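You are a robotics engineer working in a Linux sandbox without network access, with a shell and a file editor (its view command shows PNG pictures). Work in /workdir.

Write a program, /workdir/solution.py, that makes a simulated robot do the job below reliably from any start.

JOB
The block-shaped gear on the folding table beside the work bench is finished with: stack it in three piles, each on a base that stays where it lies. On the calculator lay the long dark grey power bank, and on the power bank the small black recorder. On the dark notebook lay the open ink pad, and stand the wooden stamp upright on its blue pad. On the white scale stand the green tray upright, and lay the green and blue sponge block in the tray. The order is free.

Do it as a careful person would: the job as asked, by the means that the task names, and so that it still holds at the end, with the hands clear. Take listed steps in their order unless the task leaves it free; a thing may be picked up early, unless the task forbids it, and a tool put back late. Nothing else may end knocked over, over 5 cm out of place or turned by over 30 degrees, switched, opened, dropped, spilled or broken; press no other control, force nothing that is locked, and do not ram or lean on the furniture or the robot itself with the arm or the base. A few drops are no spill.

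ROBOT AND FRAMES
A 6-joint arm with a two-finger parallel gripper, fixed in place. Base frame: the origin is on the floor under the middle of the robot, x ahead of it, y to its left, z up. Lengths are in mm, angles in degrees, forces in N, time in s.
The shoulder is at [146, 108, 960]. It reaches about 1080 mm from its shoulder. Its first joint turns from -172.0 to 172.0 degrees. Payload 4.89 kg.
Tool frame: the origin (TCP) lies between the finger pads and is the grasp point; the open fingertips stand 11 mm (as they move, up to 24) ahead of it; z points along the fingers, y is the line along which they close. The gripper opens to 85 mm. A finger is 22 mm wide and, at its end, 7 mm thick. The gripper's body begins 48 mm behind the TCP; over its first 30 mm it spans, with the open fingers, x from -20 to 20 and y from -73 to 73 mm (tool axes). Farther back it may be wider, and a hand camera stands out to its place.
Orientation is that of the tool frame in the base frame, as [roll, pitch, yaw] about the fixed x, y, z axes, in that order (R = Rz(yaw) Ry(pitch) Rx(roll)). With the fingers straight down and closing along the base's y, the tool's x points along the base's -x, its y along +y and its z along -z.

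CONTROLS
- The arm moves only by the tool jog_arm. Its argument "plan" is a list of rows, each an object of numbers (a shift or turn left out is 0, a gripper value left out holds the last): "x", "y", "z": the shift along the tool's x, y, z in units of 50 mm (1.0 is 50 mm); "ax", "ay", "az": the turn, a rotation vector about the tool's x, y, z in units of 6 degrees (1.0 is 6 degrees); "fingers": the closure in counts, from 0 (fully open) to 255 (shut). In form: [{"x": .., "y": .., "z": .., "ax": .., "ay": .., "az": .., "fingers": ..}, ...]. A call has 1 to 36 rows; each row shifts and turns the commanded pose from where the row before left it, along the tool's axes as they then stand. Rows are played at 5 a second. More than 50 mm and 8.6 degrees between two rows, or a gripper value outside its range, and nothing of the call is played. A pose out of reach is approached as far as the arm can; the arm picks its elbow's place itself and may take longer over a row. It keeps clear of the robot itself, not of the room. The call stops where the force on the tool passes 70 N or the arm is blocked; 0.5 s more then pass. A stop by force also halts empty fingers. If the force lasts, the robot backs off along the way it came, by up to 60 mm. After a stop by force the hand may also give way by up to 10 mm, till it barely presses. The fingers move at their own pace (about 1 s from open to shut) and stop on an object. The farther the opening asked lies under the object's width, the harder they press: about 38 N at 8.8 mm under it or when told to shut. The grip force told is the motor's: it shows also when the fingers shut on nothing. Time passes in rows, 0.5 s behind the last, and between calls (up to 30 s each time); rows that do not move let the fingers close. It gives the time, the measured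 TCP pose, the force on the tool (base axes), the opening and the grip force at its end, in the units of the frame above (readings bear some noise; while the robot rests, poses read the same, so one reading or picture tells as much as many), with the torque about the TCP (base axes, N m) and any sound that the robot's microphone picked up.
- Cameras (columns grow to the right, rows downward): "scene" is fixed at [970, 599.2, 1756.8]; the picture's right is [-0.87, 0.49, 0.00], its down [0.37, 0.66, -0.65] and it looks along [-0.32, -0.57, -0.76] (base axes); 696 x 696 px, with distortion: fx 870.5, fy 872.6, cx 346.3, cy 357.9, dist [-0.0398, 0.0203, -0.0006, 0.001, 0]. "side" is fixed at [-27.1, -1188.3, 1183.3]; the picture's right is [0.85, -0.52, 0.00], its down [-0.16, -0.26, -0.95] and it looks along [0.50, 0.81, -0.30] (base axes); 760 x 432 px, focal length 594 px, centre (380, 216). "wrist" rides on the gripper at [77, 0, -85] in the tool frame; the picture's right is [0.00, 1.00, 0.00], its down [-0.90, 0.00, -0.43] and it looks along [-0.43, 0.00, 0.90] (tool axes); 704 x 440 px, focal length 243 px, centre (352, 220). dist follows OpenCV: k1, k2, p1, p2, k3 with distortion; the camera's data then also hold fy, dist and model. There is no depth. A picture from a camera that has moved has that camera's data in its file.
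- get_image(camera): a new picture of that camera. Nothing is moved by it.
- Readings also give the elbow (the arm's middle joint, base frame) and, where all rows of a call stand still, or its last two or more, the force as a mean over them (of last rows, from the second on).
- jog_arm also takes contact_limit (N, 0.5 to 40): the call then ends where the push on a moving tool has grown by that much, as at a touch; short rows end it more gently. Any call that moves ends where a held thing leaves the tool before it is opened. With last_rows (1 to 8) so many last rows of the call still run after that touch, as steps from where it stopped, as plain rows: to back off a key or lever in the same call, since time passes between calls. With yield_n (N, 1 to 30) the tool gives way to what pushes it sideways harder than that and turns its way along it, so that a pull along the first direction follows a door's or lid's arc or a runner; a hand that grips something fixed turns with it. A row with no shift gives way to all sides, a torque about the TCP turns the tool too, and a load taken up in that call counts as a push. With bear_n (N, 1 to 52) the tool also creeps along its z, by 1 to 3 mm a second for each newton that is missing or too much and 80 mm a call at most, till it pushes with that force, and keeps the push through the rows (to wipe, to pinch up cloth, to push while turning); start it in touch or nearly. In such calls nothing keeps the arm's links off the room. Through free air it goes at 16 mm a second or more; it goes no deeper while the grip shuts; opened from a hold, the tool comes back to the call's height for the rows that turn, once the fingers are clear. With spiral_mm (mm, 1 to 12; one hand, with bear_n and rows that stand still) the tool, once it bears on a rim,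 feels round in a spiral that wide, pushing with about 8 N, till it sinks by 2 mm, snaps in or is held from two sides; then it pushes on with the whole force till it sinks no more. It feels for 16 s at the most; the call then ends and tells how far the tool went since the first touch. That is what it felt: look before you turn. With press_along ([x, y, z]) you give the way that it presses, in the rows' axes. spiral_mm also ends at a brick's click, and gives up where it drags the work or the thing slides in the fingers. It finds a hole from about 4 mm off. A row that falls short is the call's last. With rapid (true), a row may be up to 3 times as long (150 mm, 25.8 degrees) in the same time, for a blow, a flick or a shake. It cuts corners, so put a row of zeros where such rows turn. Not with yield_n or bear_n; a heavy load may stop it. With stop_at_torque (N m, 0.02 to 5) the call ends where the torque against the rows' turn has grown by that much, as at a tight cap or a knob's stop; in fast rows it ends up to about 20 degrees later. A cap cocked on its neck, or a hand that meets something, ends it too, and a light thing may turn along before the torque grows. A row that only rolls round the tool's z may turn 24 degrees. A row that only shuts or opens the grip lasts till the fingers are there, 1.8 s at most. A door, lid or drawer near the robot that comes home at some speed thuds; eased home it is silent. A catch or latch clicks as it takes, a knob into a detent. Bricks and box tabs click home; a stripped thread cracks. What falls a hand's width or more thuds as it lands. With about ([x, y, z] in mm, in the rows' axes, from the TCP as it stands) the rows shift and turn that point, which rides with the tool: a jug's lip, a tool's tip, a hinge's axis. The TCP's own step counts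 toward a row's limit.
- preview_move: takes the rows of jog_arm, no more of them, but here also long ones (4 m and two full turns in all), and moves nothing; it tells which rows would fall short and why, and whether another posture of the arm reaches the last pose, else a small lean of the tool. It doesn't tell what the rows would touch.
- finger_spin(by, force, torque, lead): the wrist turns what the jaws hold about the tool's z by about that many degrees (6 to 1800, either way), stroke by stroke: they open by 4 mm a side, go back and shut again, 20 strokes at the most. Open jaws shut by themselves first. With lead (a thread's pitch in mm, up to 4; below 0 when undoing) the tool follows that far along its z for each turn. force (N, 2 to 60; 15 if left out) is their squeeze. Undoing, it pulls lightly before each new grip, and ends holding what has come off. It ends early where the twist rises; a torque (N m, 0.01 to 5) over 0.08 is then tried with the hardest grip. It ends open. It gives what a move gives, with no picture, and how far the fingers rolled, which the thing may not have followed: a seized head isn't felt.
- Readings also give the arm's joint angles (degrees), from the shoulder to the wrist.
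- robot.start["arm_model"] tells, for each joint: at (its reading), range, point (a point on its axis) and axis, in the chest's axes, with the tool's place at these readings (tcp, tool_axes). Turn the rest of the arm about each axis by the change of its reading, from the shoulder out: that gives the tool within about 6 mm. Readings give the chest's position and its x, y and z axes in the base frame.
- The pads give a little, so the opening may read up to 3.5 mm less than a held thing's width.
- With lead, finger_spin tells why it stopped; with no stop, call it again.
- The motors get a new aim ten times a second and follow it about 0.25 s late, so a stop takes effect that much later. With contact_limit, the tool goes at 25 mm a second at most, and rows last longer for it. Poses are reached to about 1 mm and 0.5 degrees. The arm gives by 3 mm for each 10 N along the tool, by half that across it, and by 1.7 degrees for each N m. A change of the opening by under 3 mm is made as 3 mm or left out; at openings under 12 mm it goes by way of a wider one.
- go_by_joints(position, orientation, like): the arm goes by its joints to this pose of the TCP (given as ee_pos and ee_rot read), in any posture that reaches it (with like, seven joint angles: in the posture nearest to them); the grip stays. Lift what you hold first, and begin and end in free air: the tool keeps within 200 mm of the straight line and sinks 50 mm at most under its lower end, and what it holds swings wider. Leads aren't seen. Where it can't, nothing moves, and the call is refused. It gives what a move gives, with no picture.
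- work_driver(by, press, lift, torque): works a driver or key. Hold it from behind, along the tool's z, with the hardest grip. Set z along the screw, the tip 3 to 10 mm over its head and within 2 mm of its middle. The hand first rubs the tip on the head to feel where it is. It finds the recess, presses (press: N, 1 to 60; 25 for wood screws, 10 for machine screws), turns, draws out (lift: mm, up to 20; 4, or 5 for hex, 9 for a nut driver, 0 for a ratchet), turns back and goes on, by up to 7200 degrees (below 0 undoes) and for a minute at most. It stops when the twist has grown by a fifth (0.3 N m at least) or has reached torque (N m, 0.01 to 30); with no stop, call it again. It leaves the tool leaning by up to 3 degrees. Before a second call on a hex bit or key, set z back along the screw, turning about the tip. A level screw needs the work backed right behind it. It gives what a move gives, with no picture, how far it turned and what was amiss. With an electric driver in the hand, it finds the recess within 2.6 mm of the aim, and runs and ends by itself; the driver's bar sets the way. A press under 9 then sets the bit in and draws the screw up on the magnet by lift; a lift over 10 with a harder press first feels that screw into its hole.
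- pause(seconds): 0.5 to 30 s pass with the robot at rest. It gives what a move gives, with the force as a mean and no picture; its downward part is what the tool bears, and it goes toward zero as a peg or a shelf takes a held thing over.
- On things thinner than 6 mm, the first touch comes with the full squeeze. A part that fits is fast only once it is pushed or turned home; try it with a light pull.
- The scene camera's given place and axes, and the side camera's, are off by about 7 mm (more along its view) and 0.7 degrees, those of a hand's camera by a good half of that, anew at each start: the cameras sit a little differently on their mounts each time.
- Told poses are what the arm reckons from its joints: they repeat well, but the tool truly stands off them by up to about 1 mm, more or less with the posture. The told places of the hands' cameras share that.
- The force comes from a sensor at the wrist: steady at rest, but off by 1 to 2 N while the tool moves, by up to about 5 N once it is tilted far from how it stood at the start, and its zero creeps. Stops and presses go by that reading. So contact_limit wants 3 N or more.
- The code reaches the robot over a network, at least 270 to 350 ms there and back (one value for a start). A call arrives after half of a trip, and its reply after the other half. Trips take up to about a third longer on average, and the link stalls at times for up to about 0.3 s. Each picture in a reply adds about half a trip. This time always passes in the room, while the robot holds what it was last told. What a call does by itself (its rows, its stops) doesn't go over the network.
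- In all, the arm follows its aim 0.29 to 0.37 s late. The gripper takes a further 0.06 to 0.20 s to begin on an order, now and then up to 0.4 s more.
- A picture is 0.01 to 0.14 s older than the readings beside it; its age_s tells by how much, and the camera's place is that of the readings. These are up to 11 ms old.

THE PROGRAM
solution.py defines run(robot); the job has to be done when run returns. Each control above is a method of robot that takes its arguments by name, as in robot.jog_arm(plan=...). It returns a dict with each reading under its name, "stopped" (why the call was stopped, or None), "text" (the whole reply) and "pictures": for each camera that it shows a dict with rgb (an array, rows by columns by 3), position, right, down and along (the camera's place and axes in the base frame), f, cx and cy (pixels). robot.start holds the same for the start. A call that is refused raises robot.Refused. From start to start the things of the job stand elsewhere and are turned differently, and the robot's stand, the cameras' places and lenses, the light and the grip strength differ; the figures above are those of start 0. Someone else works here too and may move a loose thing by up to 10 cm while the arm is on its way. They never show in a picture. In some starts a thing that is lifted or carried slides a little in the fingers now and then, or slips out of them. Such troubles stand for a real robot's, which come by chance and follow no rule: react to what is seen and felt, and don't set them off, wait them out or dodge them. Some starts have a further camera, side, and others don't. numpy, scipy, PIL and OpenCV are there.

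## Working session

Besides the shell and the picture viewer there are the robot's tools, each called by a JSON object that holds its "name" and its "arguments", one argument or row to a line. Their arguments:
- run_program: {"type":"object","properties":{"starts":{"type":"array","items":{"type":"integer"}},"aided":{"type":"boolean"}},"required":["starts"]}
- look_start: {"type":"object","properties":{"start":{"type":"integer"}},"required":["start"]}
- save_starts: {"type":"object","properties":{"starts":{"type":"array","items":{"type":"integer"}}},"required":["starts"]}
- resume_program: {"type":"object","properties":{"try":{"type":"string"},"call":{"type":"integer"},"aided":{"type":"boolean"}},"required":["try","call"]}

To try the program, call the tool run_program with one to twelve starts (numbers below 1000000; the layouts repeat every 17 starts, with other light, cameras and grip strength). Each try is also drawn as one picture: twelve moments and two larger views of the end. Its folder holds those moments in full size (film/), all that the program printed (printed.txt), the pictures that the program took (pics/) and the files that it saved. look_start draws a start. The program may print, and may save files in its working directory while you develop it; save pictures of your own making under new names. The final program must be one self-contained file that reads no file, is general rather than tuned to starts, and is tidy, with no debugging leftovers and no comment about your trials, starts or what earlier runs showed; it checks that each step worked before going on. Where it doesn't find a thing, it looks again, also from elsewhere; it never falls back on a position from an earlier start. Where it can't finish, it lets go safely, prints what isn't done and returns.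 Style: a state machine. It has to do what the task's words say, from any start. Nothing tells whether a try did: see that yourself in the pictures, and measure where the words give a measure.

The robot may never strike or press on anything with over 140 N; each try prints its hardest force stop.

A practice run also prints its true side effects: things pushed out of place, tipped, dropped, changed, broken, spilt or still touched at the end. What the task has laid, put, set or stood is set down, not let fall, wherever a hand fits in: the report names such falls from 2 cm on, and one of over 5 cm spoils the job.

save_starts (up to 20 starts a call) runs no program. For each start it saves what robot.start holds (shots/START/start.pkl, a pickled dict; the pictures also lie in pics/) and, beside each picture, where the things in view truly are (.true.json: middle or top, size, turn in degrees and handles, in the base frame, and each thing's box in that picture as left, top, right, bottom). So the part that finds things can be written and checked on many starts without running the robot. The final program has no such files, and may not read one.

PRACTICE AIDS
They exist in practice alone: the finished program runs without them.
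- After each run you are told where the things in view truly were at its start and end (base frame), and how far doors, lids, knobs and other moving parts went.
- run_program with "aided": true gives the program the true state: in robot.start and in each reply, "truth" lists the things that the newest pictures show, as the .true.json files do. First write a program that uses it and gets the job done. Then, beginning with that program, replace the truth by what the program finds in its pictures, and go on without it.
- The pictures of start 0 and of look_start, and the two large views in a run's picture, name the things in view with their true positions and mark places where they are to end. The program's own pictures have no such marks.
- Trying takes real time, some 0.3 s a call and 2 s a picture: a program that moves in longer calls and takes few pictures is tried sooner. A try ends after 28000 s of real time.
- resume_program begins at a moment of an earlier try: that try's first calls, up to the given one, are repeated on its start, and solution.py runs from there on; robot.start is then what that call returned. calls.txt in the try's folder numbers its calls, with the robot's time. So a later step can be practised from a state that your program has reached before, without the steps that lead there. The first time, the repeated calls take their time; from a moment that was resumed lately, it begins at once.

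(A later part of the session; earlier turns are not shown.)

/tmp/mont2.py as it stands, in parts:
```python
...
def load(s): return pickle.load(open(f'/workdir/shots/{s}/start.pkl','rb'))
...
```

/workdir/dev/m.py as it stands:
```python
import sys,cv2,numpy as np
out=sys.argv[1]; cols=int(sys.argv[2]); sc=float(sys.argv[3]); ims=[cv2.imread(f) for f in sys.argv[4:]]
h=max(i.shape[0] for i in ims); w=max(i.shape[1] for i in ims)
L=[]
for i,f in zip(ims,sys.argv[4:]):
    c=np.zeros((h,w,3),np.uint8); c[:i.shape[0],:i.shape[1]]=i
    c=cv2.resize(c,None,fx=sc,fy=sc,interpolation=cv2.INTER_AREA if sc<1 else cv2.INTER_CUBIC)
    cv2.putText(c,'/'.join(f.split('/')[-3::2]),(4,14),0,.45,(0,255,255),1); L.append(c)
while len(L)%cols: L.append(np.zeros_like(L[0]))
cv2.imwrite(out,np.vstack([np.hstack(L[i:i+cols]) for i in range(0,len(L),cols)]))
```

{"name": "run_program", "arguments": {
  "starts": [0],
  "aided": true
}}

```text
start 0: the program ran to its end; ended at 96 s after 48 calls; force stops 0; side effects: none; picture: runs/003_start0/film.png
truly, at the start (base frame, mm): power bank middle [540.0, -10.0, 714.0], turned 0.0 degrees; calculator middle [690.0, -100.0, 710.0], turned 0.0 degrees; small recorder middle [549.0, -155.0, 715.0], turned 0.0 degrees; ink pad middle [585.0, -530.0, 708.0], turned 66.0 degrees; notebook middle [900.0, 100.0, 706.0], turned -90.0 degrees; rubber stamp middle [546.0, 172.0, 734.0], turned -17.0 degrees; ink pad top [618.0, -545.0, 714.0], turned 66.0 degrees; green parts tray middle [700.0, -300.0, 717.0], turned -90.0 degrees; kitchen scale pan top [700.0, 138.0, 718.0], turned 0.0 degrees; sponge middle [570.0, -368.0, 716.0]; pass tray top [700.0, -300.0, 704.0], turned -90.0 degrees; power bank key middle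 [565.0, 49.0, 728.0], slid to -0.0 (shut 0.0, open 2.0)
truly, at the end (base frame, mm): power bank middle [540.0, -10.0, 714.0], turned 0.0 degrees; calculator middle [690.0, -100.0, 710.0], turned 0.0 degrees; small recorder middle [549.0, -155.0, 715.0], turned 0.0 degrees; ink pad middle [585.0, -530.0, 708.0], turned 66.0 degrees; notebook middle [900.0, 100.0, 706.0], turned -90.0 degrees; rubber stamp middle [546.0, 172.0, 734.0], turned -17.0 degrees; ink pad top [618.0, -545.0, 714.0], turned 66.0 degrees; green parts tray middle [700.0, -300.0, 717.0], turned -90.0 degrees; kitchen scale pan top [700.0, 138.0, 718.0], turned 0.0 degrees; sponge middle [570.0, -368.0, 716.0]; pass tray top [700.0, -300.0, 704.0], turned -90.0 degrees; power bank key middle [565.0, 49.0, 728.0], slid to -0.0 (shut 0.0, open 2.0); folding table middle [749.0, -251.0, 350.0], turned -84.0 degrees; kitchen scale tare button middle [755.0, 34.0, 719.0], slid to -0.0 (shut 0.0, open 2.0); desk fan middle [889.0, -215.0, 899.0], turned 10.0 degrees; kitchen scale middle [700.0, 120.0, 709.0], turned 0.0 degrees
truly, parts that move: power bank key slides from 0 (shut) to 2 (open) mm: -0 at the start, -0 to -0 on the way, -0 at the end; desk fan vanes turns from 0 (shut) to 180 (open) degrees: -0 at the start, -0 to -0 on the way, -0 at the end; kitchen scale tare button slides from 0 (shut) to 2 (open) mm: -0 at the start, -0 to -0 on the way, -0 at the end; desk fan speed dial turns from 0 (shut) to 120 (open) degrees: 0 at the start, 0 to 0 on the way, 0 at the end
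s was asked; the commanded pose now lies on the row's line, as far along as the tool got []
PROBE tray 704.0 [0.1, -0.2, 0.5] 
go [ 680 -300  800] err [ 0.3  0.3 -0.2] [ 0.3  0.2 -0. ] F [0.1, -0.6, -0.2] w 0.0 t 60.3 None []
go [ 690 -130  800] err [-0.1 -1.2  0.8] [-0.1 -0.1 -0. ] F [0.1, -0.6, 0.5] w 0.0 t 63.0 None []
go [ 690 -130  754] err [-0.4  1.  -0.4] [-0.1 -0.1 -0. ] F [0.0, -0.2, -0.2] w 0.0 t 65.3 None []
go [ 690 -130  732] err [-0.1  1.1  6.5] [-0.1 -0.1 -0. ] F [0.2, 0.0, 0.5] w 0.0 t 69.8 stopped in row 18: the force on the tool changed by as much as was asked; the commanded pose now lies on the row's line, as far along as the tool got []
PROBE calc keys 714.5 [0.2, 0.0, 0.5] 
go [ 690 -130  800] err [-0.2  0.1 -0.1] [-0.1 -0.1 -0. ] F [0.4, -0.3, 0.2] w 0.0 t 71.3 None []
go [690 -50 800] err [ 0.3  0.  -0.3] [ 0.4  0.2 -0. ] F [0.1, -0.1, 0.0] w 0.0 t 72.9 None []
go [690 -50 754] err [-0.5 -0.1  0.2] [-0.2 -0.   0.1] F [-0.2, 0.1, 0.3] w 0.0 t 74.3 None []
go [690 -50 732] err [-0.5  0.1 10.8] [-0.2 -0.   0.1] F [0.0, 0.3, 0.2] w 0.0 t 78.2 stopped in row 15: the force on the tool changed by as much as was asked; the commanded pose now lies on the row's line, as far along as the tool got []
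PROBE calc disp 718.8 [0.0, 0.3, 0.2] 
go [690 -50 800] err [ 0.1 -0.1  0.2] [-0.2 -0.1  0.1] F [-0.1, -0.4, -0.1] w 0.0 t 79.6 None []
go [ 549 -135  800] err [ 0.8 -0.1  0.8] [ 0.2 -0.  -0.5] F [0.4, -0.4, 0.1] w 0.0 t 81.4 None []
go [ 549 -135  764] err [-0.3 -0.6  0.6] [0.3 0.2 0.1] F [0.2, -0.1, 0.0] w 0.0 t 82.7 None []
go [ 549 -135  742] err [-0.3 -0.6 11.8] [0.3 0.2 0.1] F [0.3, -0.1, -0.3] w 0.0 t 86.1 stopped in row 13: the force on the tool changed by as much as was asked; the commanded pose now lies on the row's line, as far along as the tool got []
PROBE rec 729.8 [0.3, -0.1, -0.3] 
go [ 549 -135  800] err [-0.3  0.1 -0.2] [-0.2 -0.1  0.1] F [-0.1, -0.3, -0.2] w 0.0 t 87.5 None []
go [ 549 -185  800] err [ 0.7 -0.2 -0.2] [-0.3 -0.   0.1] F [0.2, 0.2, -0.1] w 0.0 t 88.9 None []
go [ 549 -185  764] err [-0.7 -0.6 -0.1] [-0.2  0.  -0. ] F [0.1, 0.1, -0.1] w 0.0 t 90.1 None []
go [ 549 -185  742] err [-0.7 -0.2 12. ] [0.3 0.2 0.1] F [0.3, 0.2, 0.0] w 0.0 t 93.8 stopped in row 14: the force on the tool changed by as much as was asked; the commanded pose now lies on the row's line, as far along as the tool got []
PROBE rec2 730.0 [0.3, 0.2, 0.0] 
go [ 549 -185  800] err [0.  0.4 0.3] [-0.1 -0.1  0.1] F [0.3, 0.1, -0.3] w 0.0 t 95.3 None []
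```

```bash
cd /workdir; grep -v '^go' runs/003_start0/printed.txt; grep -B1 PROBE runs/003_start0/printed.txt | head -4
```

```text
[604.1, -120.0, 899.8] [-179.7, 0.1, 168.0]
[599.9, -200.1, 899.8] [179.9, 0.1, 179.8]
[603.6, -119.3, 899.7] [-179.8, 0.1, 168.2]
[599.8, -200.3, 899.6] [179.8, 0.1, 179.9]
[603.7, -119.7, 899.3] [-179.7, 0.2, 168.1]
[599.9, -200.1, 899.7] [179.9, 0.2, -180.0]
[603.7, -119.6, 899.5] [-179.8, 0.2, 168.1]
[599.9, -199.9, 900.1] [180.0, -0.3, 179.9]
z [600.0, -199.5, 900.1] [-179.8, -0.2, 179.9]
z [600.0, -199.5, 900.0] [-179.8, -0.3, 179.9]
s [600.0, -199.5, 900.0] [-179.8, -0.3, 179.9]
s [598.9, -199.9, 900.2] [-179.8, -0.2, 179.9]
s [599.0, -199.9, 900.1] [-179.8, -0.3, 179.9]
s [598.1, -199.3, 899.8] [-179.8, -0.2, 179.9]
grip 255 0.0 30.1 [0.2, -0.2, 0.3] 25.4
PROBE table 700.1 [0.3, 0.1, 0.3] t: 31.6
ee_pos: [559.6, -259.7, 724.1]
ee_rot: [180.0, -0.2, -180.0]
ft_force: [0.3, 0.1, 0.3]
wrist_torque: [-0.03, 0.05, 0.01]
width: 0.0
grasp_force: 30.4
joint angles: [-41.2, 35.9, 0.0, 113.7, 14
PROBE lid 704.0 [0.5, -0.3, 1.0] 
PROBE pad 714.0 [-0.3, -0.2, 0.6] 
PROBE tray 704.0 [0.1, -0.2, 0.5] 
PROBE calc keys 714.5 [0.2, 0.0, 0.5] 
PROBE calc disp 718.8 [0.0, 0.3, 0.2] 
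PROBE rec 729.8 [0.3, -0.1, -0.3] 
PROBE rec2 730.0 [0.3, 0.2, 0.0] 
go [ 560 -260  710] err [-0.4  0.3 14.1] [-0.   0.2 -0. ] F [0.3, 0.1, 0.3] w 0.0 t 31.6 stopped in row 11: the force on the tool changed by as much as was asked; the commanded pose now lies on the row's line, as far along as the tool got []
PROBE table 700.1 [0.3, 0.1, 0.3] t: 31.6
--
go [ 552.1 -515.4  720. ] err [ 0.9 -0.3  8. ] [-0.   0.2 -0. ] F [0.5, -0.3, 1.0] w 0.0 t 41.7 stopped in row 17: the force on the tool changed by as much as was asked; the commanded pose now lies on the row's line, as far along as the tool got []
```

```bash
cd /workdir; cat > dev/aided1.py <<'E'
import numpy as np, cv2, pickle, json
from scipy.spatial.transform import Rotation as Rot
def pose_of(r):
    return np.array(r['ee_pos'],float), Rot.from_euler('xyz',r['ee_rot'],degrees=True).as_matrix()
def rz(a): return Rot.from_euler('z',a,degrees=True).as_matrix()
def down(yaw,lean=0):
    return rz(yaw)@np.diag([-1.,1,-1])@Rot.from_euler('y',lean,degrees=True).as_matrix()
def wrap(a,m=360): return (a+m/2)%m-m/2
def tip(w): return 11+np.sqrt(57.15**2-(w/2-5.3)**2)-43.4
def counts(w): return int(np.clip(round((85.1-w)/0.3337),0,255))
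class Arm:
    def __init__(s,robot):
        s.r=robot; s.last=robot.start; s.p,s.R=pose_of(s.last); s.T={}; s.upd(robot.start); s.log=open('log.jsonl','w'); s.n=0
    def upd(s,r):
        for t in r.get('truth',[]): s.T[t['name']+('_top' if 'top' in t else '')]=t
        if 'sponge' in s.T and 'yaw' not in s.T['sponge']:
            c=np.array(s.T['sponge']['corners'])[:,:2]; e=[c[1]-c[0],c[2]-c[1]]; e=max(e,key=np.linalg.norm)
            s.T['sponge']['yaw']=float(np.degrees(np.arctan2(e[1],e[0]))-90)
    def go(s,p1,R1,step=45,w=None,tag='',**kw):
        p1=np.array(p1,float); p0,R0=s.p,s.R
        rv=Rot.from_matrix(R0.T@R1).as_rotvec()
        n=int(max(1,np.ceil(np.linalg.norm(p1-p0)/step),np.ceil(np.degrees(np.linalg.norm(rv))/8)))
        out=[];R=R0
        for i in range(n):
            d=R.T@(p1-p0)/n/50; a=np.degrees(rv)/n/6
            out.append(dict(x=d[0],y=d[1],z=d[2],ax=a[0],ay=a[1],az=a[2]))
            if w is not None: out[-1]['fingers']=counts(w)
            R=R@Rot.from_rotvec(rv/n).as_matrix()
        rows=[{k:float(v) for k,v in r.items()} for r in out]
        s.p,s.R=p1,R1
        for i in range(0,len(rows),36):
            s.last=s.r.jog_arm(plan=rows[i:i+36],**kw)
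            if s.last['stopped']:
                s.p,s.R=pose_of(s.last); break
        q,Q=pose_of(s.last); r=s.last
        print('  go',tag,np.round(p1,1),'err',np.round(q-p1,1),'F',r['ft_force'],r['wrist_torque'],'w',r['width'],r['grasp_force'],'t',r['t'],r['stopped'] or '',r.get('sound',''),[k for k in r if k not in ('stopped', 'text', 't', 'ee_pos', 'ee_rot', 'ft_force', 'wrist_torque', 'width', 'grasp_force', 'joint angles', 'elbow', "joints allow a turn about the tool's z of", 'chest position', 'chest axes', 'truth', 'pictures')] or '')
        return r
    def grip(s,w):
        r=s.last=s.r.jog_arm(plan=[dict(fingers=counts(w))])
        print('  grip',w,r['width'],r['grasp_force'],r['ft_force'],r['t'],r['stopped'] or '')
        return r
    def pic(s,tag,cam='wrist'):
        r=s.r.get_image(camera=cam); s.upd(r)
        s.log.write(json.dumps(dict(tag=tag,cam=cam,truth=r['truth'],pos=s.last['ee_pos'],rot=s.last['ee_rot'],width=s.last['width'],t=s.last['t']))+'\n'); s.log.flush()
        return r
def loc(t,x,y):
    return np.array(t.get('centre',t.get('top')))[:2]+rz(t['yaw'])[:2,:2]@[x,y]
# name, base, grasp point, closing axis angle, width, tip height, open, squeeze
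JOBS=[('ink pad','notebook',(0,-35),90,74,6,85,0),
      ('green parts tray','kitchen scale pan_top',(0,-50),90,6,15,30,0),
      ('power bank','calculator',(0,0),0,78,6,85,0),
      ('small recorder','power bank',(0,0),0,60,8,74,0),
      ('sponge','green parts tray',(0,0),0,58,12,74,52),
      ('rubber stamp','ink pad_top',(0,0),0,52,7,66,0)]
TOP={'notebook':713,'kitchen scale pan_top':718,'calculator':716,'power bank':744,'green parts tray':722,'ink pad_top':727}
def run(robot):
    a=Arm(robot); T=a.T
    a.go([a.p[0],a.p[1],1000],down(0))
    for y in (-480,-200,80):
        a.go([620,y,1000],down(0)); a.pic('survey')
    a.pic('survey','scene')
    x0=T['green parts tray']['centre'][0]; y0=T['green parts tray']['centre'][1]
    a.go([x0+120,y0+450,930],down(0)); a.pic('survey')
    a.go([x0-60,y0+350,900],down(0))
    for name,base,g,ax,w,th,op,sq in JOBS:
      for attempt in range(3):
        print('JOB',name,attempt)
        for k in range(3):
            t=T[name]; xy=loc(t,*g); yaw=wrap(t['yaw']+ax-90,180)
            old=np.array(t['centre'])
            a.go([*xy,a.p[2]],down(yaw),w=85); a.go([*xy,815],down(yaw)); a.pic('hover '+name)
            if np.linalg.norm(T[name]['centre']-old)<3: break
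            print('MOVED',name,old,T[name]['centre'])
        t=dict(T[name]); z0=t['foot_top_z'][0] if 'foot_top_z' in t else t['top_z']-32
        if t.get('tilt',0)>10: print('TILTED',t); break
        z=z0+th+tip(w)
        a.go([*xy,z+35],down(yaw),w=op); a.pic('near '+name)
        a.go([*xy,z],down(yaw),step=5,contact_limit=6); a.pic('around '+name)
        print('  truth',T[name]['centre'],old)
        r=a.grip(sq)
        r=a.go([*xy,z+25],down(yaw),step=10,tag='lift'); 
        r=a.go([*xy,810],down(yaw),step=25,tag='lift'); a.pic('held '+name); print('  held',T[name])
        if r['grasp_force']<3 or r['width']<w/2-2: print('LOST'); a.pic('lost '+name,'scene'); a.grip(85); continue
        lost=False
        for k in range(3):
            b=dict(T[base]); byaw=b['yaw']; old=np.array(b.get('centre',b.get('top')))
            if name=='sponge': byaw+=90
            if name=='green parts tray': byaw+=90
            opts=[byaw+d for d in ((0,180) if name!='ink pad' else (0,90,180,270))]
            def cost(o):
                c=abs(wrap(yaw+wrap(o-t['yaw'])))
                if name=='ink pad': c+=-3*(rz(o)[:2,:2]@g)@[-.5,1]
                return c
            o=min(opts,key=cost); pyaw=yaw+wrap(o-t['yaw'])
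            pyaw=wrap(pyaw)
            pxy=loc(b,0,0)+rz(o)[:2,:2]@g
            if k==0 and pxy[0]>x0+50:
                a.go([x0-70,max(a.p[1],y0+250),810],down(0),tag='carry')
            r=a.go([*pxy,810],down(pyaw),tag='carry'); a.pic('over '+name); print('  held',T[name])
            if r['grasp_force']<3 or r['width']<w/2-2: lost=True; break
            if np.linalg.norm(T[base].get('centre',T[base].get('top'))-old)<3: break
            print('MOVED',base,old,T[base])
        if lost:
            print('LOST'); a.pic('lost '+name,'scene'); print(T[name]); a.grip(85); a.go([x0-70,a.p[1],850],down(0)); a.pic('lost '+name); continue
        z=TOP[base]+th+tip(w); R=down(pyaw)
        if base=='calculator': R=Rot.from_rotvec(np.radians(3.1)*rz(b['yaw'])[:,0]).as_matrix()@R
        a.go([*pxy,z+10],R,step=25); a.go([*pxy,z-8],R,step=1.5,contact_limit=4,tag='set')
        a.pic('set '+name)
        a.grip(min(85,w+14)); a.go([*pxy,a.p[2]+35],R,step=15); a.go([*pxy,850],down(pyaw),w=85); a.pic('placed '+name); print('  placed',T[name])
        if pxy[0]>x0+50: a.go([x0-70,y0+330,850],down(0))
        else: a.go([min(pxy[0],x0-70),pxy[1],850],down(0))
        a.pic('after '+name)
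        break
    a.go([620,-100,1000],down(0)); a.pic('end'); a.pic('end','scene')
E
cp dev/aided1.py solution.py
```

```text
(no output)
```

{"name": "run_program", "arguments": {
  "starts": [0],
  "aided": true
}}

```text
start 0: the program ran to its end; ended at 259 s after 161 calls; force stops 0; side effects: none; picture: runs/004_start0/film.png
truly, at the start (base frame, mm): power bank middle [540.0, -10.0, 714.0], turned 0.0 degrees; calculator middle [690.0, -100.0, 710.0], turned 0.0 degrees; small recorder middle [549.0, -155.0, 715.0], turned 0.0 degrees; ink pad middle [585.0, -530.0, 708.0], turned 66.0 degrees; notebook middle [900.0, 100.0, 706.0], turned -90.0 degrees; rubber stamp middle [546.0, 172.0, 734.0], turned -17.0 degrees; ink pad top [618.0, -545.0, 714.0], turned 66.0 degrees; green parts tray middle [700.0, -300.0, 717.0], turned -90.0 degrees; kitchen scale pan top [700.0, 138.0, 718.0], turned 0.0 degrees; sponge middle [570.0, -368.0, 716.0]; pass tray top [700.0, -300.0, 704.0], turned -90.0 degrees; power bank key middle [565.0, 49.0, 728.0], slid to -0.0 (shut 0.0, open 2.0)
truly, at the end (base frame, mm): power bank middle [690.0, -102.0, 730.0], turned 0.0 degrees; calculator middle [690.0, -100.0, 710.0], turned 0.0 degrees; small recorder middle [693.0, -90.0, 760.0], turned -21.0 degrees; ink pad middle [902.0, 100.0, 721.0], turned -90.0 degrees; notebook middle [900.0, 100.0, 706.0], turned -90.0 degrees; rubber stamp middle [866.0, 99.0, 761.0], turned -90.0 degrees; ink pad top [866.0, 100.0, 727.0], turned -90.0 degrees; green parts tray middle [697.0, 139.0, 735.0], turned 90.0 degrees; kitchen scale pan top [700.0, 138.0, 718.0], turned 0.0 degrees; sponge middle [698.0, 139.0, 738.0]; pass tray top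 [697.0, 139.0, 722.0], turned 90.0 degrees; power bank key middle [715.0, -44.0, 748.0], slid to -0.0 (shut 0.0, open 2.0); desk fan vanes middle [896.0, -256.0, 965.0], turned to 0.0 degrees (shut 0.0, open 180.0); kitchen scale tare button middle [755.0, 34.0, 719.0], slid to -0.0 (shut 0.0, open 2.0); desk fan middle [889.0, -215.0, 899.0], turned 10.0 degrees; kitchen scale middle [700.0, 120.0, 709.0], turned 0.0 degrees
truly, parts that move: power bank key slides from 0 (shut) to 2 (open) mm: -0 at the start, -0 to -0 on the way, -0 at the end; desk fan vanes turns from 0 (shut) to 180 (open) degrees: -0 at the start, -0 to -0 on the way, 0 at the end; desk fan speed dial turns from 0 (shut) to 120 (open) degrees: 0 at the start, 0 to 0 on the way, 0 at the end; kitchen scale tare button slides from 0 (shut) to 2 (open) mm: -0 at the start, -0 to -0 on the way, -0 at the end
0, 725.0], [728.0, 184.0, 739.0], [668.0, 184.0, 725.0], [668.0, 94.0, 725.0]], 'top_z': 754.0, 'yaw': 0.0}
  go  [630. 139. 850.] err [ 0.1  0.  -0.2] F [0.2, -0.2, 0.1] [0.03, 0.02, 0.0] w 85.1 0.1 t 219.5   
JOB rubber stamp 0
  go  [546. 172. 850.] err [-0.2  0.1 -0.8] F [0.1, -0.3, -0.1] [0.05, 0.01, 0.0] w 85.1 0.0 t 223.2   
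  go  [546. 172. 815.] err [-0.6 -0.1 -0.3] F [0.0, 0.0, 0.2] [0.0, -0.02, 0.0] w 85.1 0.1 t 224.5   
  go  [546.  172.  762.9] err [ 0.3  0.2 -0.6] F [-0.2, 0.1, 0.3] [-0.01, -0.04, 0.01] w 66.4 0.1 t 226.5   
  go  [546.  172.  727.9] err [-0.2 -0.2 -0.7] F [-0.2, 0.2, 0.2] [-0.03, -0.04, 0.01] w 66.4 0.1 t 229.5   
  truth [546.0, 172.0, 734.0] [546. 172. 734.]
  grip 0 52.0 37.4 [-0.1, -0.3, 0.3] 232.6 
  go lift [546.  172.  752.9] err [-0.2 -0.3 -0.9] F [0.2, -0.1, -0.2] [0.02, 0.03, -0.01] w 52.0 37.8 t 234.3   
  go lift [546. 172. 810.] err [-0.3 -0.2 -0.4] F [-0.2, 0.2, -0.5] [-0.04, -0.05, -0.01] w 52.0 36.7 t 235.9   
  held {'name': 'rubber stamp', 'centre': [546.0, 172.0, 816.0], 'size': [52.0, 29.0, 69.0], 'yaw': -17.0, 'tilt': 0, 'foot_top_z': [782.0, 851.0]}
  go carry [630. 172. 810.] err [ 0.2  0.  -1.1] F [-0.2, -0.3, -0.5] [0.04, -0.04, 0.0] w 52.0 37.8 t 239.5   
  go carry [866. 100. 810.] err [ 0.4 -0.5 -1.3] F [0.4, 0.2, -0.3] [-0.04, 0.05, -0.01] w 52.0 37.6 t 241.7   
  held {'name': 'rubber stamp', 'centre': [866.0, 99.0, 816.0], 'size': [52.0, 29.0, 69.0], 'yaw': -90.0, 'tilt': 0, 'foot_top_z': [781.0, 850.0]}
  go  [866.  100.  764.9] err [-0.2  0.2 -0.8] F [-0.3, 0.0, -0.5] [0.0, -0.03, 0.02] w 52.0 37.8 t 243.8   
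  go set [866.  100.  746.9] err [-0.3 -0.1  7.5] F [-0.2, 0.6, 0.9] [-0.08, -0.06, 0.02] w 52.0 37.1 t 246.6 stopped in row 9: the force on the tool changed by as much as was asked; the commanded pose now lies on the row's line, as far along as the tool got  ['stopped in row 9']
  grip 66 65.9 0.0 [-0.1, 0.3, 0.3] 248.8 
  go  [866.  100.  789.4] err [-0.3 -0.2  0.7] F [0.0, -0.1, -0.6] [0.0, -0.01, -0.02] w 65.9 0.1 t 250.4   
  go  [866. 100. 850.] err [-0.3 -0.2  0.6] F [-0.3, -0.1, -0.1] [0.02, -0.04, -0.01] w 85.1 0.0 t 251.8   
  placed {'name': 'rubber stamp', 'centre': [866.0, 99.0, 761.0], 'size': [52.0, 29.0, 69.0], 'yaw': -90.0, 'tilt': 0, 'foot_top_z': [727.0, 796.0]}
  go  [630.  30. 850.] err [-0.5 -0.5  0.4] F [0.0, -0.1, 0.2] [0.02, 0.02, 0.0] w 85.1 0.0 t 254.6   
  go  [ 620. -100. 1000.] err [-0.4  0.1  1. ] F [0.0, 0.0, -0.2] [0.01, 0.0, -0.01] w 85.1 0.1 t 257.2
```

```bash
cd /workdir; grep -E 'JOB|grip|held|placed|go set|lift|MOVED|LOST|stopped' runs/004_start0/printed.txt | cut -c1-170 | sed 's/the force on the tool changed.*//' | head -60; ls runs/004_start0
```

```text
JOB ink pad 0
  grip 0 72.3 37.2 [1.2, -0.5, 4.8] 29.7 
  go lift [ 617.  -544.2  746.2] err [-0.1  0.3 -0.2] F [0.0, 0.3, -0.6] [-0.05, 0.0, -0.01] w 72.3 37.3 t 31.3   
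  go lift [ 617.  -544.2  810. ] err [-0.4  0.6  0.2] F [0.1, -0.6, -0.6] [0.07, 0.01, 0.0] w 72.3 36.9 t 32.9   
  held {'name': 'ink pad', 'centre': [584.0, -530.0, 794.0], 'size': [110.0, 144.0, 16.0], 'yaw': 66.0, 'tilt': 0, 'foot_top_z': [785.0, 802.0]}
  held {'name': 'ink pad', 'centre': [902.0, 100.0, 793.0], 'size': [110.0, 144.0, 16.0], 'yaw': -90.0, 'tilt': 1, 'foot_top_z': [784.0, 802.0]}
  go set [865.  100.  726.2] err [ 0.8  0.  11. ] F [0.3, -0.1, -0.2] [-0.03, -0.05, 0.01] w 72.3 36.8 t 45.2 stopped in row 8: 
  grip 85 85.1 0.1 [0.4, -0.3, -0.1] 47.4 
  placed {'name': 'ink pad', 'centre': [902.0, 100.0, 721.0], 'size': [110.0, 144.0, 16.0], 'yaw': -90.0, 'tilt': 0, 'foot_top_z': [713.0, 729.0]}
JOB green parts tray 0
  grip 0 4.8 34.9 [0.1, -0.1, 3.9] 68.0 
  go lift [ 650.  -300.   764.7] err [-0.7  0.8  2.6] F [0.0, 0.2, -0.9] [-0.04, 0.02, -0.01] w 2.9 32.3 t 69.6   
  go lift [ 650. -300.  810.] err [-0.9  1.   3.3] F [0.2, 0.1, -0.3] [-0.01, 0.05, -0.01] w 2.9 32.4 t 71.0   
  held {'name': 'green parts tray', 'centre': [699.0, -300.0, 779.0], 'size': [140.0, 110.0, 35.0], 'yaw': -90.0, 'tilt': 10, 'foot_top_z': [752.0, 806.0]}
  held {'name': 'green parts tray', 'centre': [700.0, 139.0, 776.0], 'size': [140.0, 110.0, 35.0], 'yaw': 90.0, 'tilt': 10, 'foot_top_z': [749.0, 803.0]}
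  go set [750.  138.  749.7] err [-0.4  0.4 11.8] F [0.2, -0.3, 4.1] [0.14, 0.49, 0.0] w 4.8 34.4 t 82.1 stopped in row 9: 
  grip 20 20.0 0.1 [-0.1, -0.3, 0.1] 84.6 
  placed {'name': 'green parts tray', 'centre': [697.0, 139.0, 735.0], 'size': [140.0, 110.0, 35.0], 'yaw': 90.0, 'tilt': 0, 'foot_top_z': [718.0, 753.0]}
JOB power bank 0
  go  [540.  -10.  719.8] err [ 0.9 -0.4 19.6] F [0.5, 0.0, 0.7] [-0.02, 0.05, 0.0] w 85.1 0.0 t 102.1 stopped in row 4: 
  grip 0 21.1 27.9 [2.2, -0.9, 6.5] 108.8 
  go lift [540.  -10.  744.8] err [ 2.  -1.1  4.5] F [5.1, 0.8, 14.1] [-0.1, -0.16, -0.01] w 10.9 30.4 t 110.0   
  go lift [540. -10. 810.] err [ 0.1 -0.3  0.6] F [0.0, 0.0, -0.4] [0.0, -0.01, -0.01] w 0.0 30.6 t 111.7   
  held {'name': 'power bank', 'centre': [506.0, 66.0, 714.0], 'size': [78.0, 165.0, 28.0], 'yaw': -5.0, 'tilt': 0, 'foot_top_z': [700.0, 728.0]}
LOST
  grip 85 84.8 0.0 [0.1, 0.0, -0.5] 115.4 
JOB power bank 1
  grip 0 78.1 37.3 [-0.3, 0.2, 4.5] 130.2 
  go lift [506.   66.  744.8] err [ 0.2  0.4 -0.1] F [0.1, -0.3, -5.9] [0.04, 0.0, -0.02] w 78.1 37.6 t 131.9   
  go lift [506.  66. 810.] err [ 0.   0.6 -0.6] F [-0.2, -0.1, -5.5] [0.03, -0.02, -0.02] w 78.1 37.6 t 133.5   
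  held {'name': 'power bank', 'centre': [506.0, 66.0, 804.0], 'size': [78.0, 165.0, 28.0], 'yaw': -5.0, 'tilt': 0, 'foot_top_z': [790.0, 818.0]}
  held {'name': 'power bank', 'centre': [689.0, -102.0, 804.0], 'size': [78.0, 165.0, 28.0], 'yaw': 0.0, 'tilt': 0, 'foot_top_z': [790.0, 819.0]}
  go set [ 690.  -100.   727.8] err [ 0.  -1.5  8. ] F [-0.3, 0.1, -5.2] [-0.01, -0.04, -0.01] w 78.1 37.3 t 141.7 stopped in row 10: 
  grip 85 85.1 0.1 [0.1, -0.1, -0.2] 143.6 
  placed {'name': 'power bank', 'centre': [690.0, -102.0, 730.0], 'size': [78.0, 165.0, 28.0], 'yaw': 0.0, 'tilt': 3, 'foot_top_z': [711.0, 748.0]}
JOB small recorder 0
  grip 0 60.0 37.3 [-0.6, 0.1, 0.7] 164.3 
  go lift [ 549.  -155.   752.1] err [ 0.  -0.3 -0.2] F [-0.2, 0.0, -1.7] [0.0, -0.04, -0.01] w 60.0 37.5 t 166.0   
  go lift [ 549. -155.  810.] err [-0.3 -0.3  0.3] F [0.0, 0.4, -1.7] [-0.05, 0.0, -0.02] w 60.0 37.1 t 167.6   
  held {'name': 'small recorder', 'centre': [548.0, -155.0, 798.0], 'size': [60.0, 90.0, 30.0], 'yaw': 0.0, 'tilt': 0, 'foot_top_z': [783.0, 813.0]}
  held {'name': 'small recorder', 'centre': [690.0, -101.0, 797.0], 'size': [60.0, 90.0, 30.0], 'yaw': 0.0, 'tilt': 0, 'foot_top_z': [782.0, 812.0]}
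  go set [ 690.  -102.   763.1] err [-0.5  0.4 10.4] F [0.4, -0.6, 0.3] [0.09, 0.03, 0.0] w 60.0 37.1 t 174.6 stopped in row 8: 
  grip 74 74.4 0.0 [0.2, -0.3, 0.3] 176.8 
  placed {'name': 'small recorder', 'centre': [689.0, -102.0, 759.0], 'size': [60.0, 90.0, 30.0], 'yaw': 0.0, 'tilt': 3, 'foot_top_z': [742.0, 776.0]}
JOB sponge 0
  grip 52 53.6 5.0 [-0.4, 0.4, 2.7] 196.4 
  go lift [ 570.  -368.   756.6] err [ 0.8 -0.3  0.9] F [0.2, 0.3, -0.5] [-0.04, 0.02, 0.0] w 53.1 4.0 t 198.1   
  go lift [ 570. -368.  810.] err [0.6 0.  1.4] F [0.3, 0.2, -0.3] [-0.03, 0.03, -0.01] w 53.1 4.1 t 199.7   
  held {'name': 'sponge', 'centre': [570.0, -368.0, 790.0], 'corners': [[618.0, -393.0, 777.0], [577.0, -314.0, 777.0], [523.0, -343.0, 777.0], [563.0, -421.0, 777.0]], '
  held {'name': 'sponge', 'centre': [698.0, 139.0, 787.0], 'corners': [[728.0, 95.0, 775.0], [729.0, 183.0, 775.0], [667.0, 183.0, 774.0], [667.0, 95.0, 774.0]], 'top_z':
  go set [697.  139.  745.6] err [ 1.1 -0.1 10.7] F [0.0, 0.4, 2.3] [-0.03, 0.0, -0.01] w 53.6 4.4 t 210.2 stopped in row 8: 
  grip 72 72.3 0.0 [-0.1, 0.3, -0.3] 212.4 
  placed {'name': 'sponge', 'centre': [698.0, 139.0, 738.0], 'corners': [[728.0, 94.0, 725.0], [728.0, 184.0, 739.0], [668.0, 184.0, 725.0], [668.0, 94.0, 725.0]], 'top_z
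JOB rubber stamp 0
  grip 0 52.0 37.4 [-0.1, -0.3, 0.3] 232.6 
  go lift [546.  172.  752.9] err [-0.2 -0.3 -0.9] F [0.2, -0.1, -0.2] [0.02, 0.03, -0.01] w 52.0 37.8 t 234.3   
  go lift [546. 172. 810.] err [-0.3 -0.2 -0.4] F [-0.2, 0.2, -0.5] [-0.04, -0.05, -0.01] w 52.0 36.7 t 235.9   
  held {'name': 'rubber stamp', 'centre': [546.0, 172.0, 816.0], 'size': [52.0, 29.0, 69.0], 'yaw': -17.0, 'tilt': 0, 'foot_top_z': [782.0, 851.0]}
  held {'name': 'rubber stamp', 'centre': [866.0, 99.0, 816.0], 'size': [52.0, 29.0, 69.0], 'yaw': -90.0, 'tilt': 0, 'foot_top_z': [781.0, 850.0]}
  go set [866.  100.  746.9] err [-0.3 -0.1  7.5] F [-0.2, 0.6, 0.9] [-0.08, -0.06, 0.02] w 52.0 37.1 t 246.6 stopped in row 9: 
calls.txt
film
film.png
log.jsonl
pics
printed.txt
solution.py
```

View /workdir/runs/004_start0/film.png

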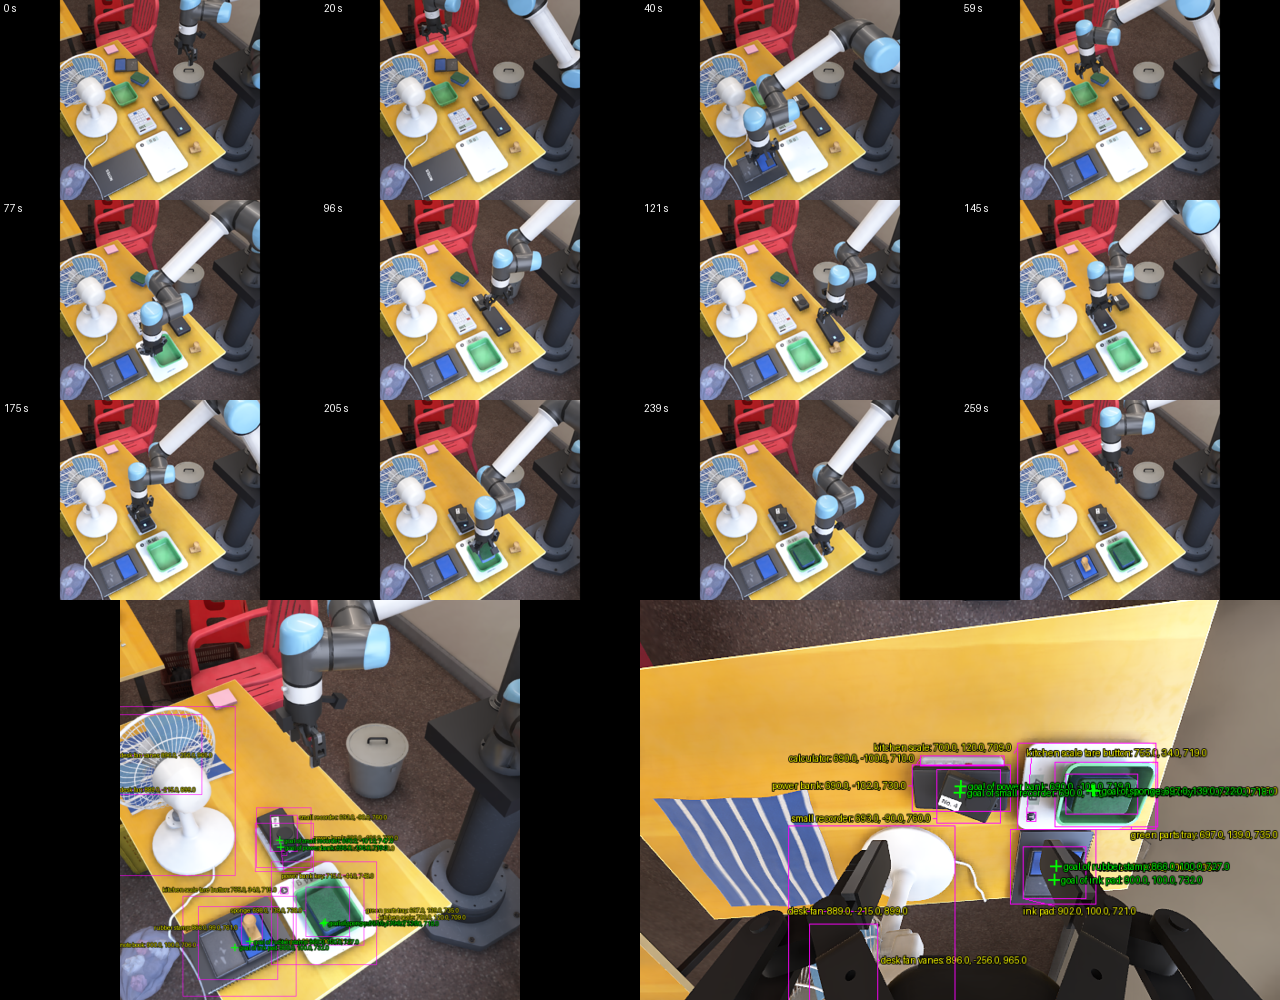

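```bash
cd /workdir; python3 - <<'E'
import json
for l in open('runs/004_start0/log.jsonl'):
    d=json.loads(l)
    if 'power' in d['tag'] or 'after green' in d['tag']:
        print(d['tag'],d['t'],d['pos'],[(t['centre'],t['yaw']) for t in d['truth'] if t['name']=='power bank'])
E
grep -A8 'JOB power bank 0' runs/004_start0/printed.txt | cut -c1-200
cat > dev/ds.py <<'E'
import json,glob,os,cv2,numpy as np
def frames(run):
    pics=sorted(f for f in glob.glob(run+'/pics/*.png') if not os.path.basename(f).startswith('000'))
    log=[json.loads(l) for l in open(run+'/log.jsonl')]
    assert len(pics)==len(log),(run,len(pics),len(log))
    for f,d in zip(pics,log): d['file']=f
    return log
def picture(f):
    p=json.load(open(f[:-4]+'.json'))
    for k in ('position','right','down','along'): p[k]=np.array(p[k],float)
    p['rgb']=cv2.imread(f)[:,:,::-1].copy(); return p
E
python3 - <<'E'
import sys; sys.path.insert(0,'/workdir/dev')
from ds import *
F=frames('/workdir/runs/004_start0')
want=['held ink pad','over ink pad','held green parts tray','over green parts tray','over power bank','over small recorder','over sponge','over rubber stamp']
fs=[[d['file'] for d in F if d['tag']==w][-1] for w in want]
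os.system('python3 /workdir/dev/m.py /tmp/v/a.png 2 0.9 '+' '.join(fs))
E
```

```text
after green parts tray 92.4 [628.1, 138.0, 847.0] [([540.0, -10.0, 714.0], 0.0)]
hover power bank 97.6 [539.4, -10.7, 811.0] [([540.0, -10.0, 714.0], 0.0)]
near power bank 99.8 [541.0, -10.6, 750.5] [([498.0, 63.0, 714.0], 0.0)]
around power bank 102.1 [540.9, -10.4, 739.4] [([498.0, 63.0, 714.0], 0.0)]
held power bank 111.7 [540.1, -10.3, 810.6] [([506.0, 66.0, 714.0], -5.0)]
lost power bank 111.7 [540.1, -10.3, 810.6] [([506.0, 66.0, 714.0], -5.0)]
hover power bank 122.1 [506.2, 66.2, 815.0] [([506.0, 66.0, 714.0], -5.0)]
near power bank 124.0 [506.2, 66.3, 754.6] [([506.0, 66.0, 714.0], -5.0)]
around power bank 127.0 [506.6, 66.4, 719.3] [([506.0, 66.0, 714.0], -5.0)]
held power bank 133.5 [506.0, 66.6, 809.4] [([506.0, 66.0, 804.0], -5.0)]
over power bank 136.5 [689.8, -101.0, 810.4] [([689.0, -102.0, 804.0], 0.0)]
set power bank 141.7 [690.0, -101.5, 735.8] [([690.0, -102.0, 730.0], 0.0)]
placed power bank 146.7 [689.8, -99.6, 850.0] [([690.0, -102.0, 730.0], 0.0)]
after power bank 150.8 [629.9, -99.8, 849.8] [([690.0, -102.0, 730.0], 0.0)]
JOB power bank 0
  go  [540. -10. 850.] err [-0.9 -0.5 -4. ] F [0.3, -0.3, -0.4] [0.03, 0.06, -0.01] w 85.1 0.0 t 96.4   
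  go  [540. -10. 815.] err [-0.6 -0.7 -4. ] F [0.6, 0.2, -0.6] [-0.02, 0.07, 0.0] w 85.1 0.1 t 97.6   
  go  [540.  -10.  754.8] err [ 1.  -0.6 -4.3] F [0.0, -0.3, 0.2] [0.05, -0.01, 0.01] w 85.1 0.0 t 99.8   
  go  [540.  -10.  719.8] err [ 0.9 -0.4 19.6] F [0.5, 0.0, 0.7] [-0.02, 0.05, 0.0] w 85.1 0.0 t 102.1 stopped in row 4: the force on the tool changed by as much as was asked; the commanded pose now l
  truth [498.0, 63.0, 714.0] [540. -10. 714.]
  grip 0 21.1 27.9 [2.2, -0.9, 6.5] 108.8 
  go lift [540.  -10.  744.8] err [ 2.  -1.1  4.5] F [5.1, 0.8, 14.1] [-0.1, -0.16, -0.01] w 10.9 30.4 t 110.0   
  go lift [540. -10. 810.] err [ 0.1 -0.3  0.6] F [0.0, 0.0, -0.4] [0.0, -0.01, -0.01] w 0.0 30.6 t 111.7   
```

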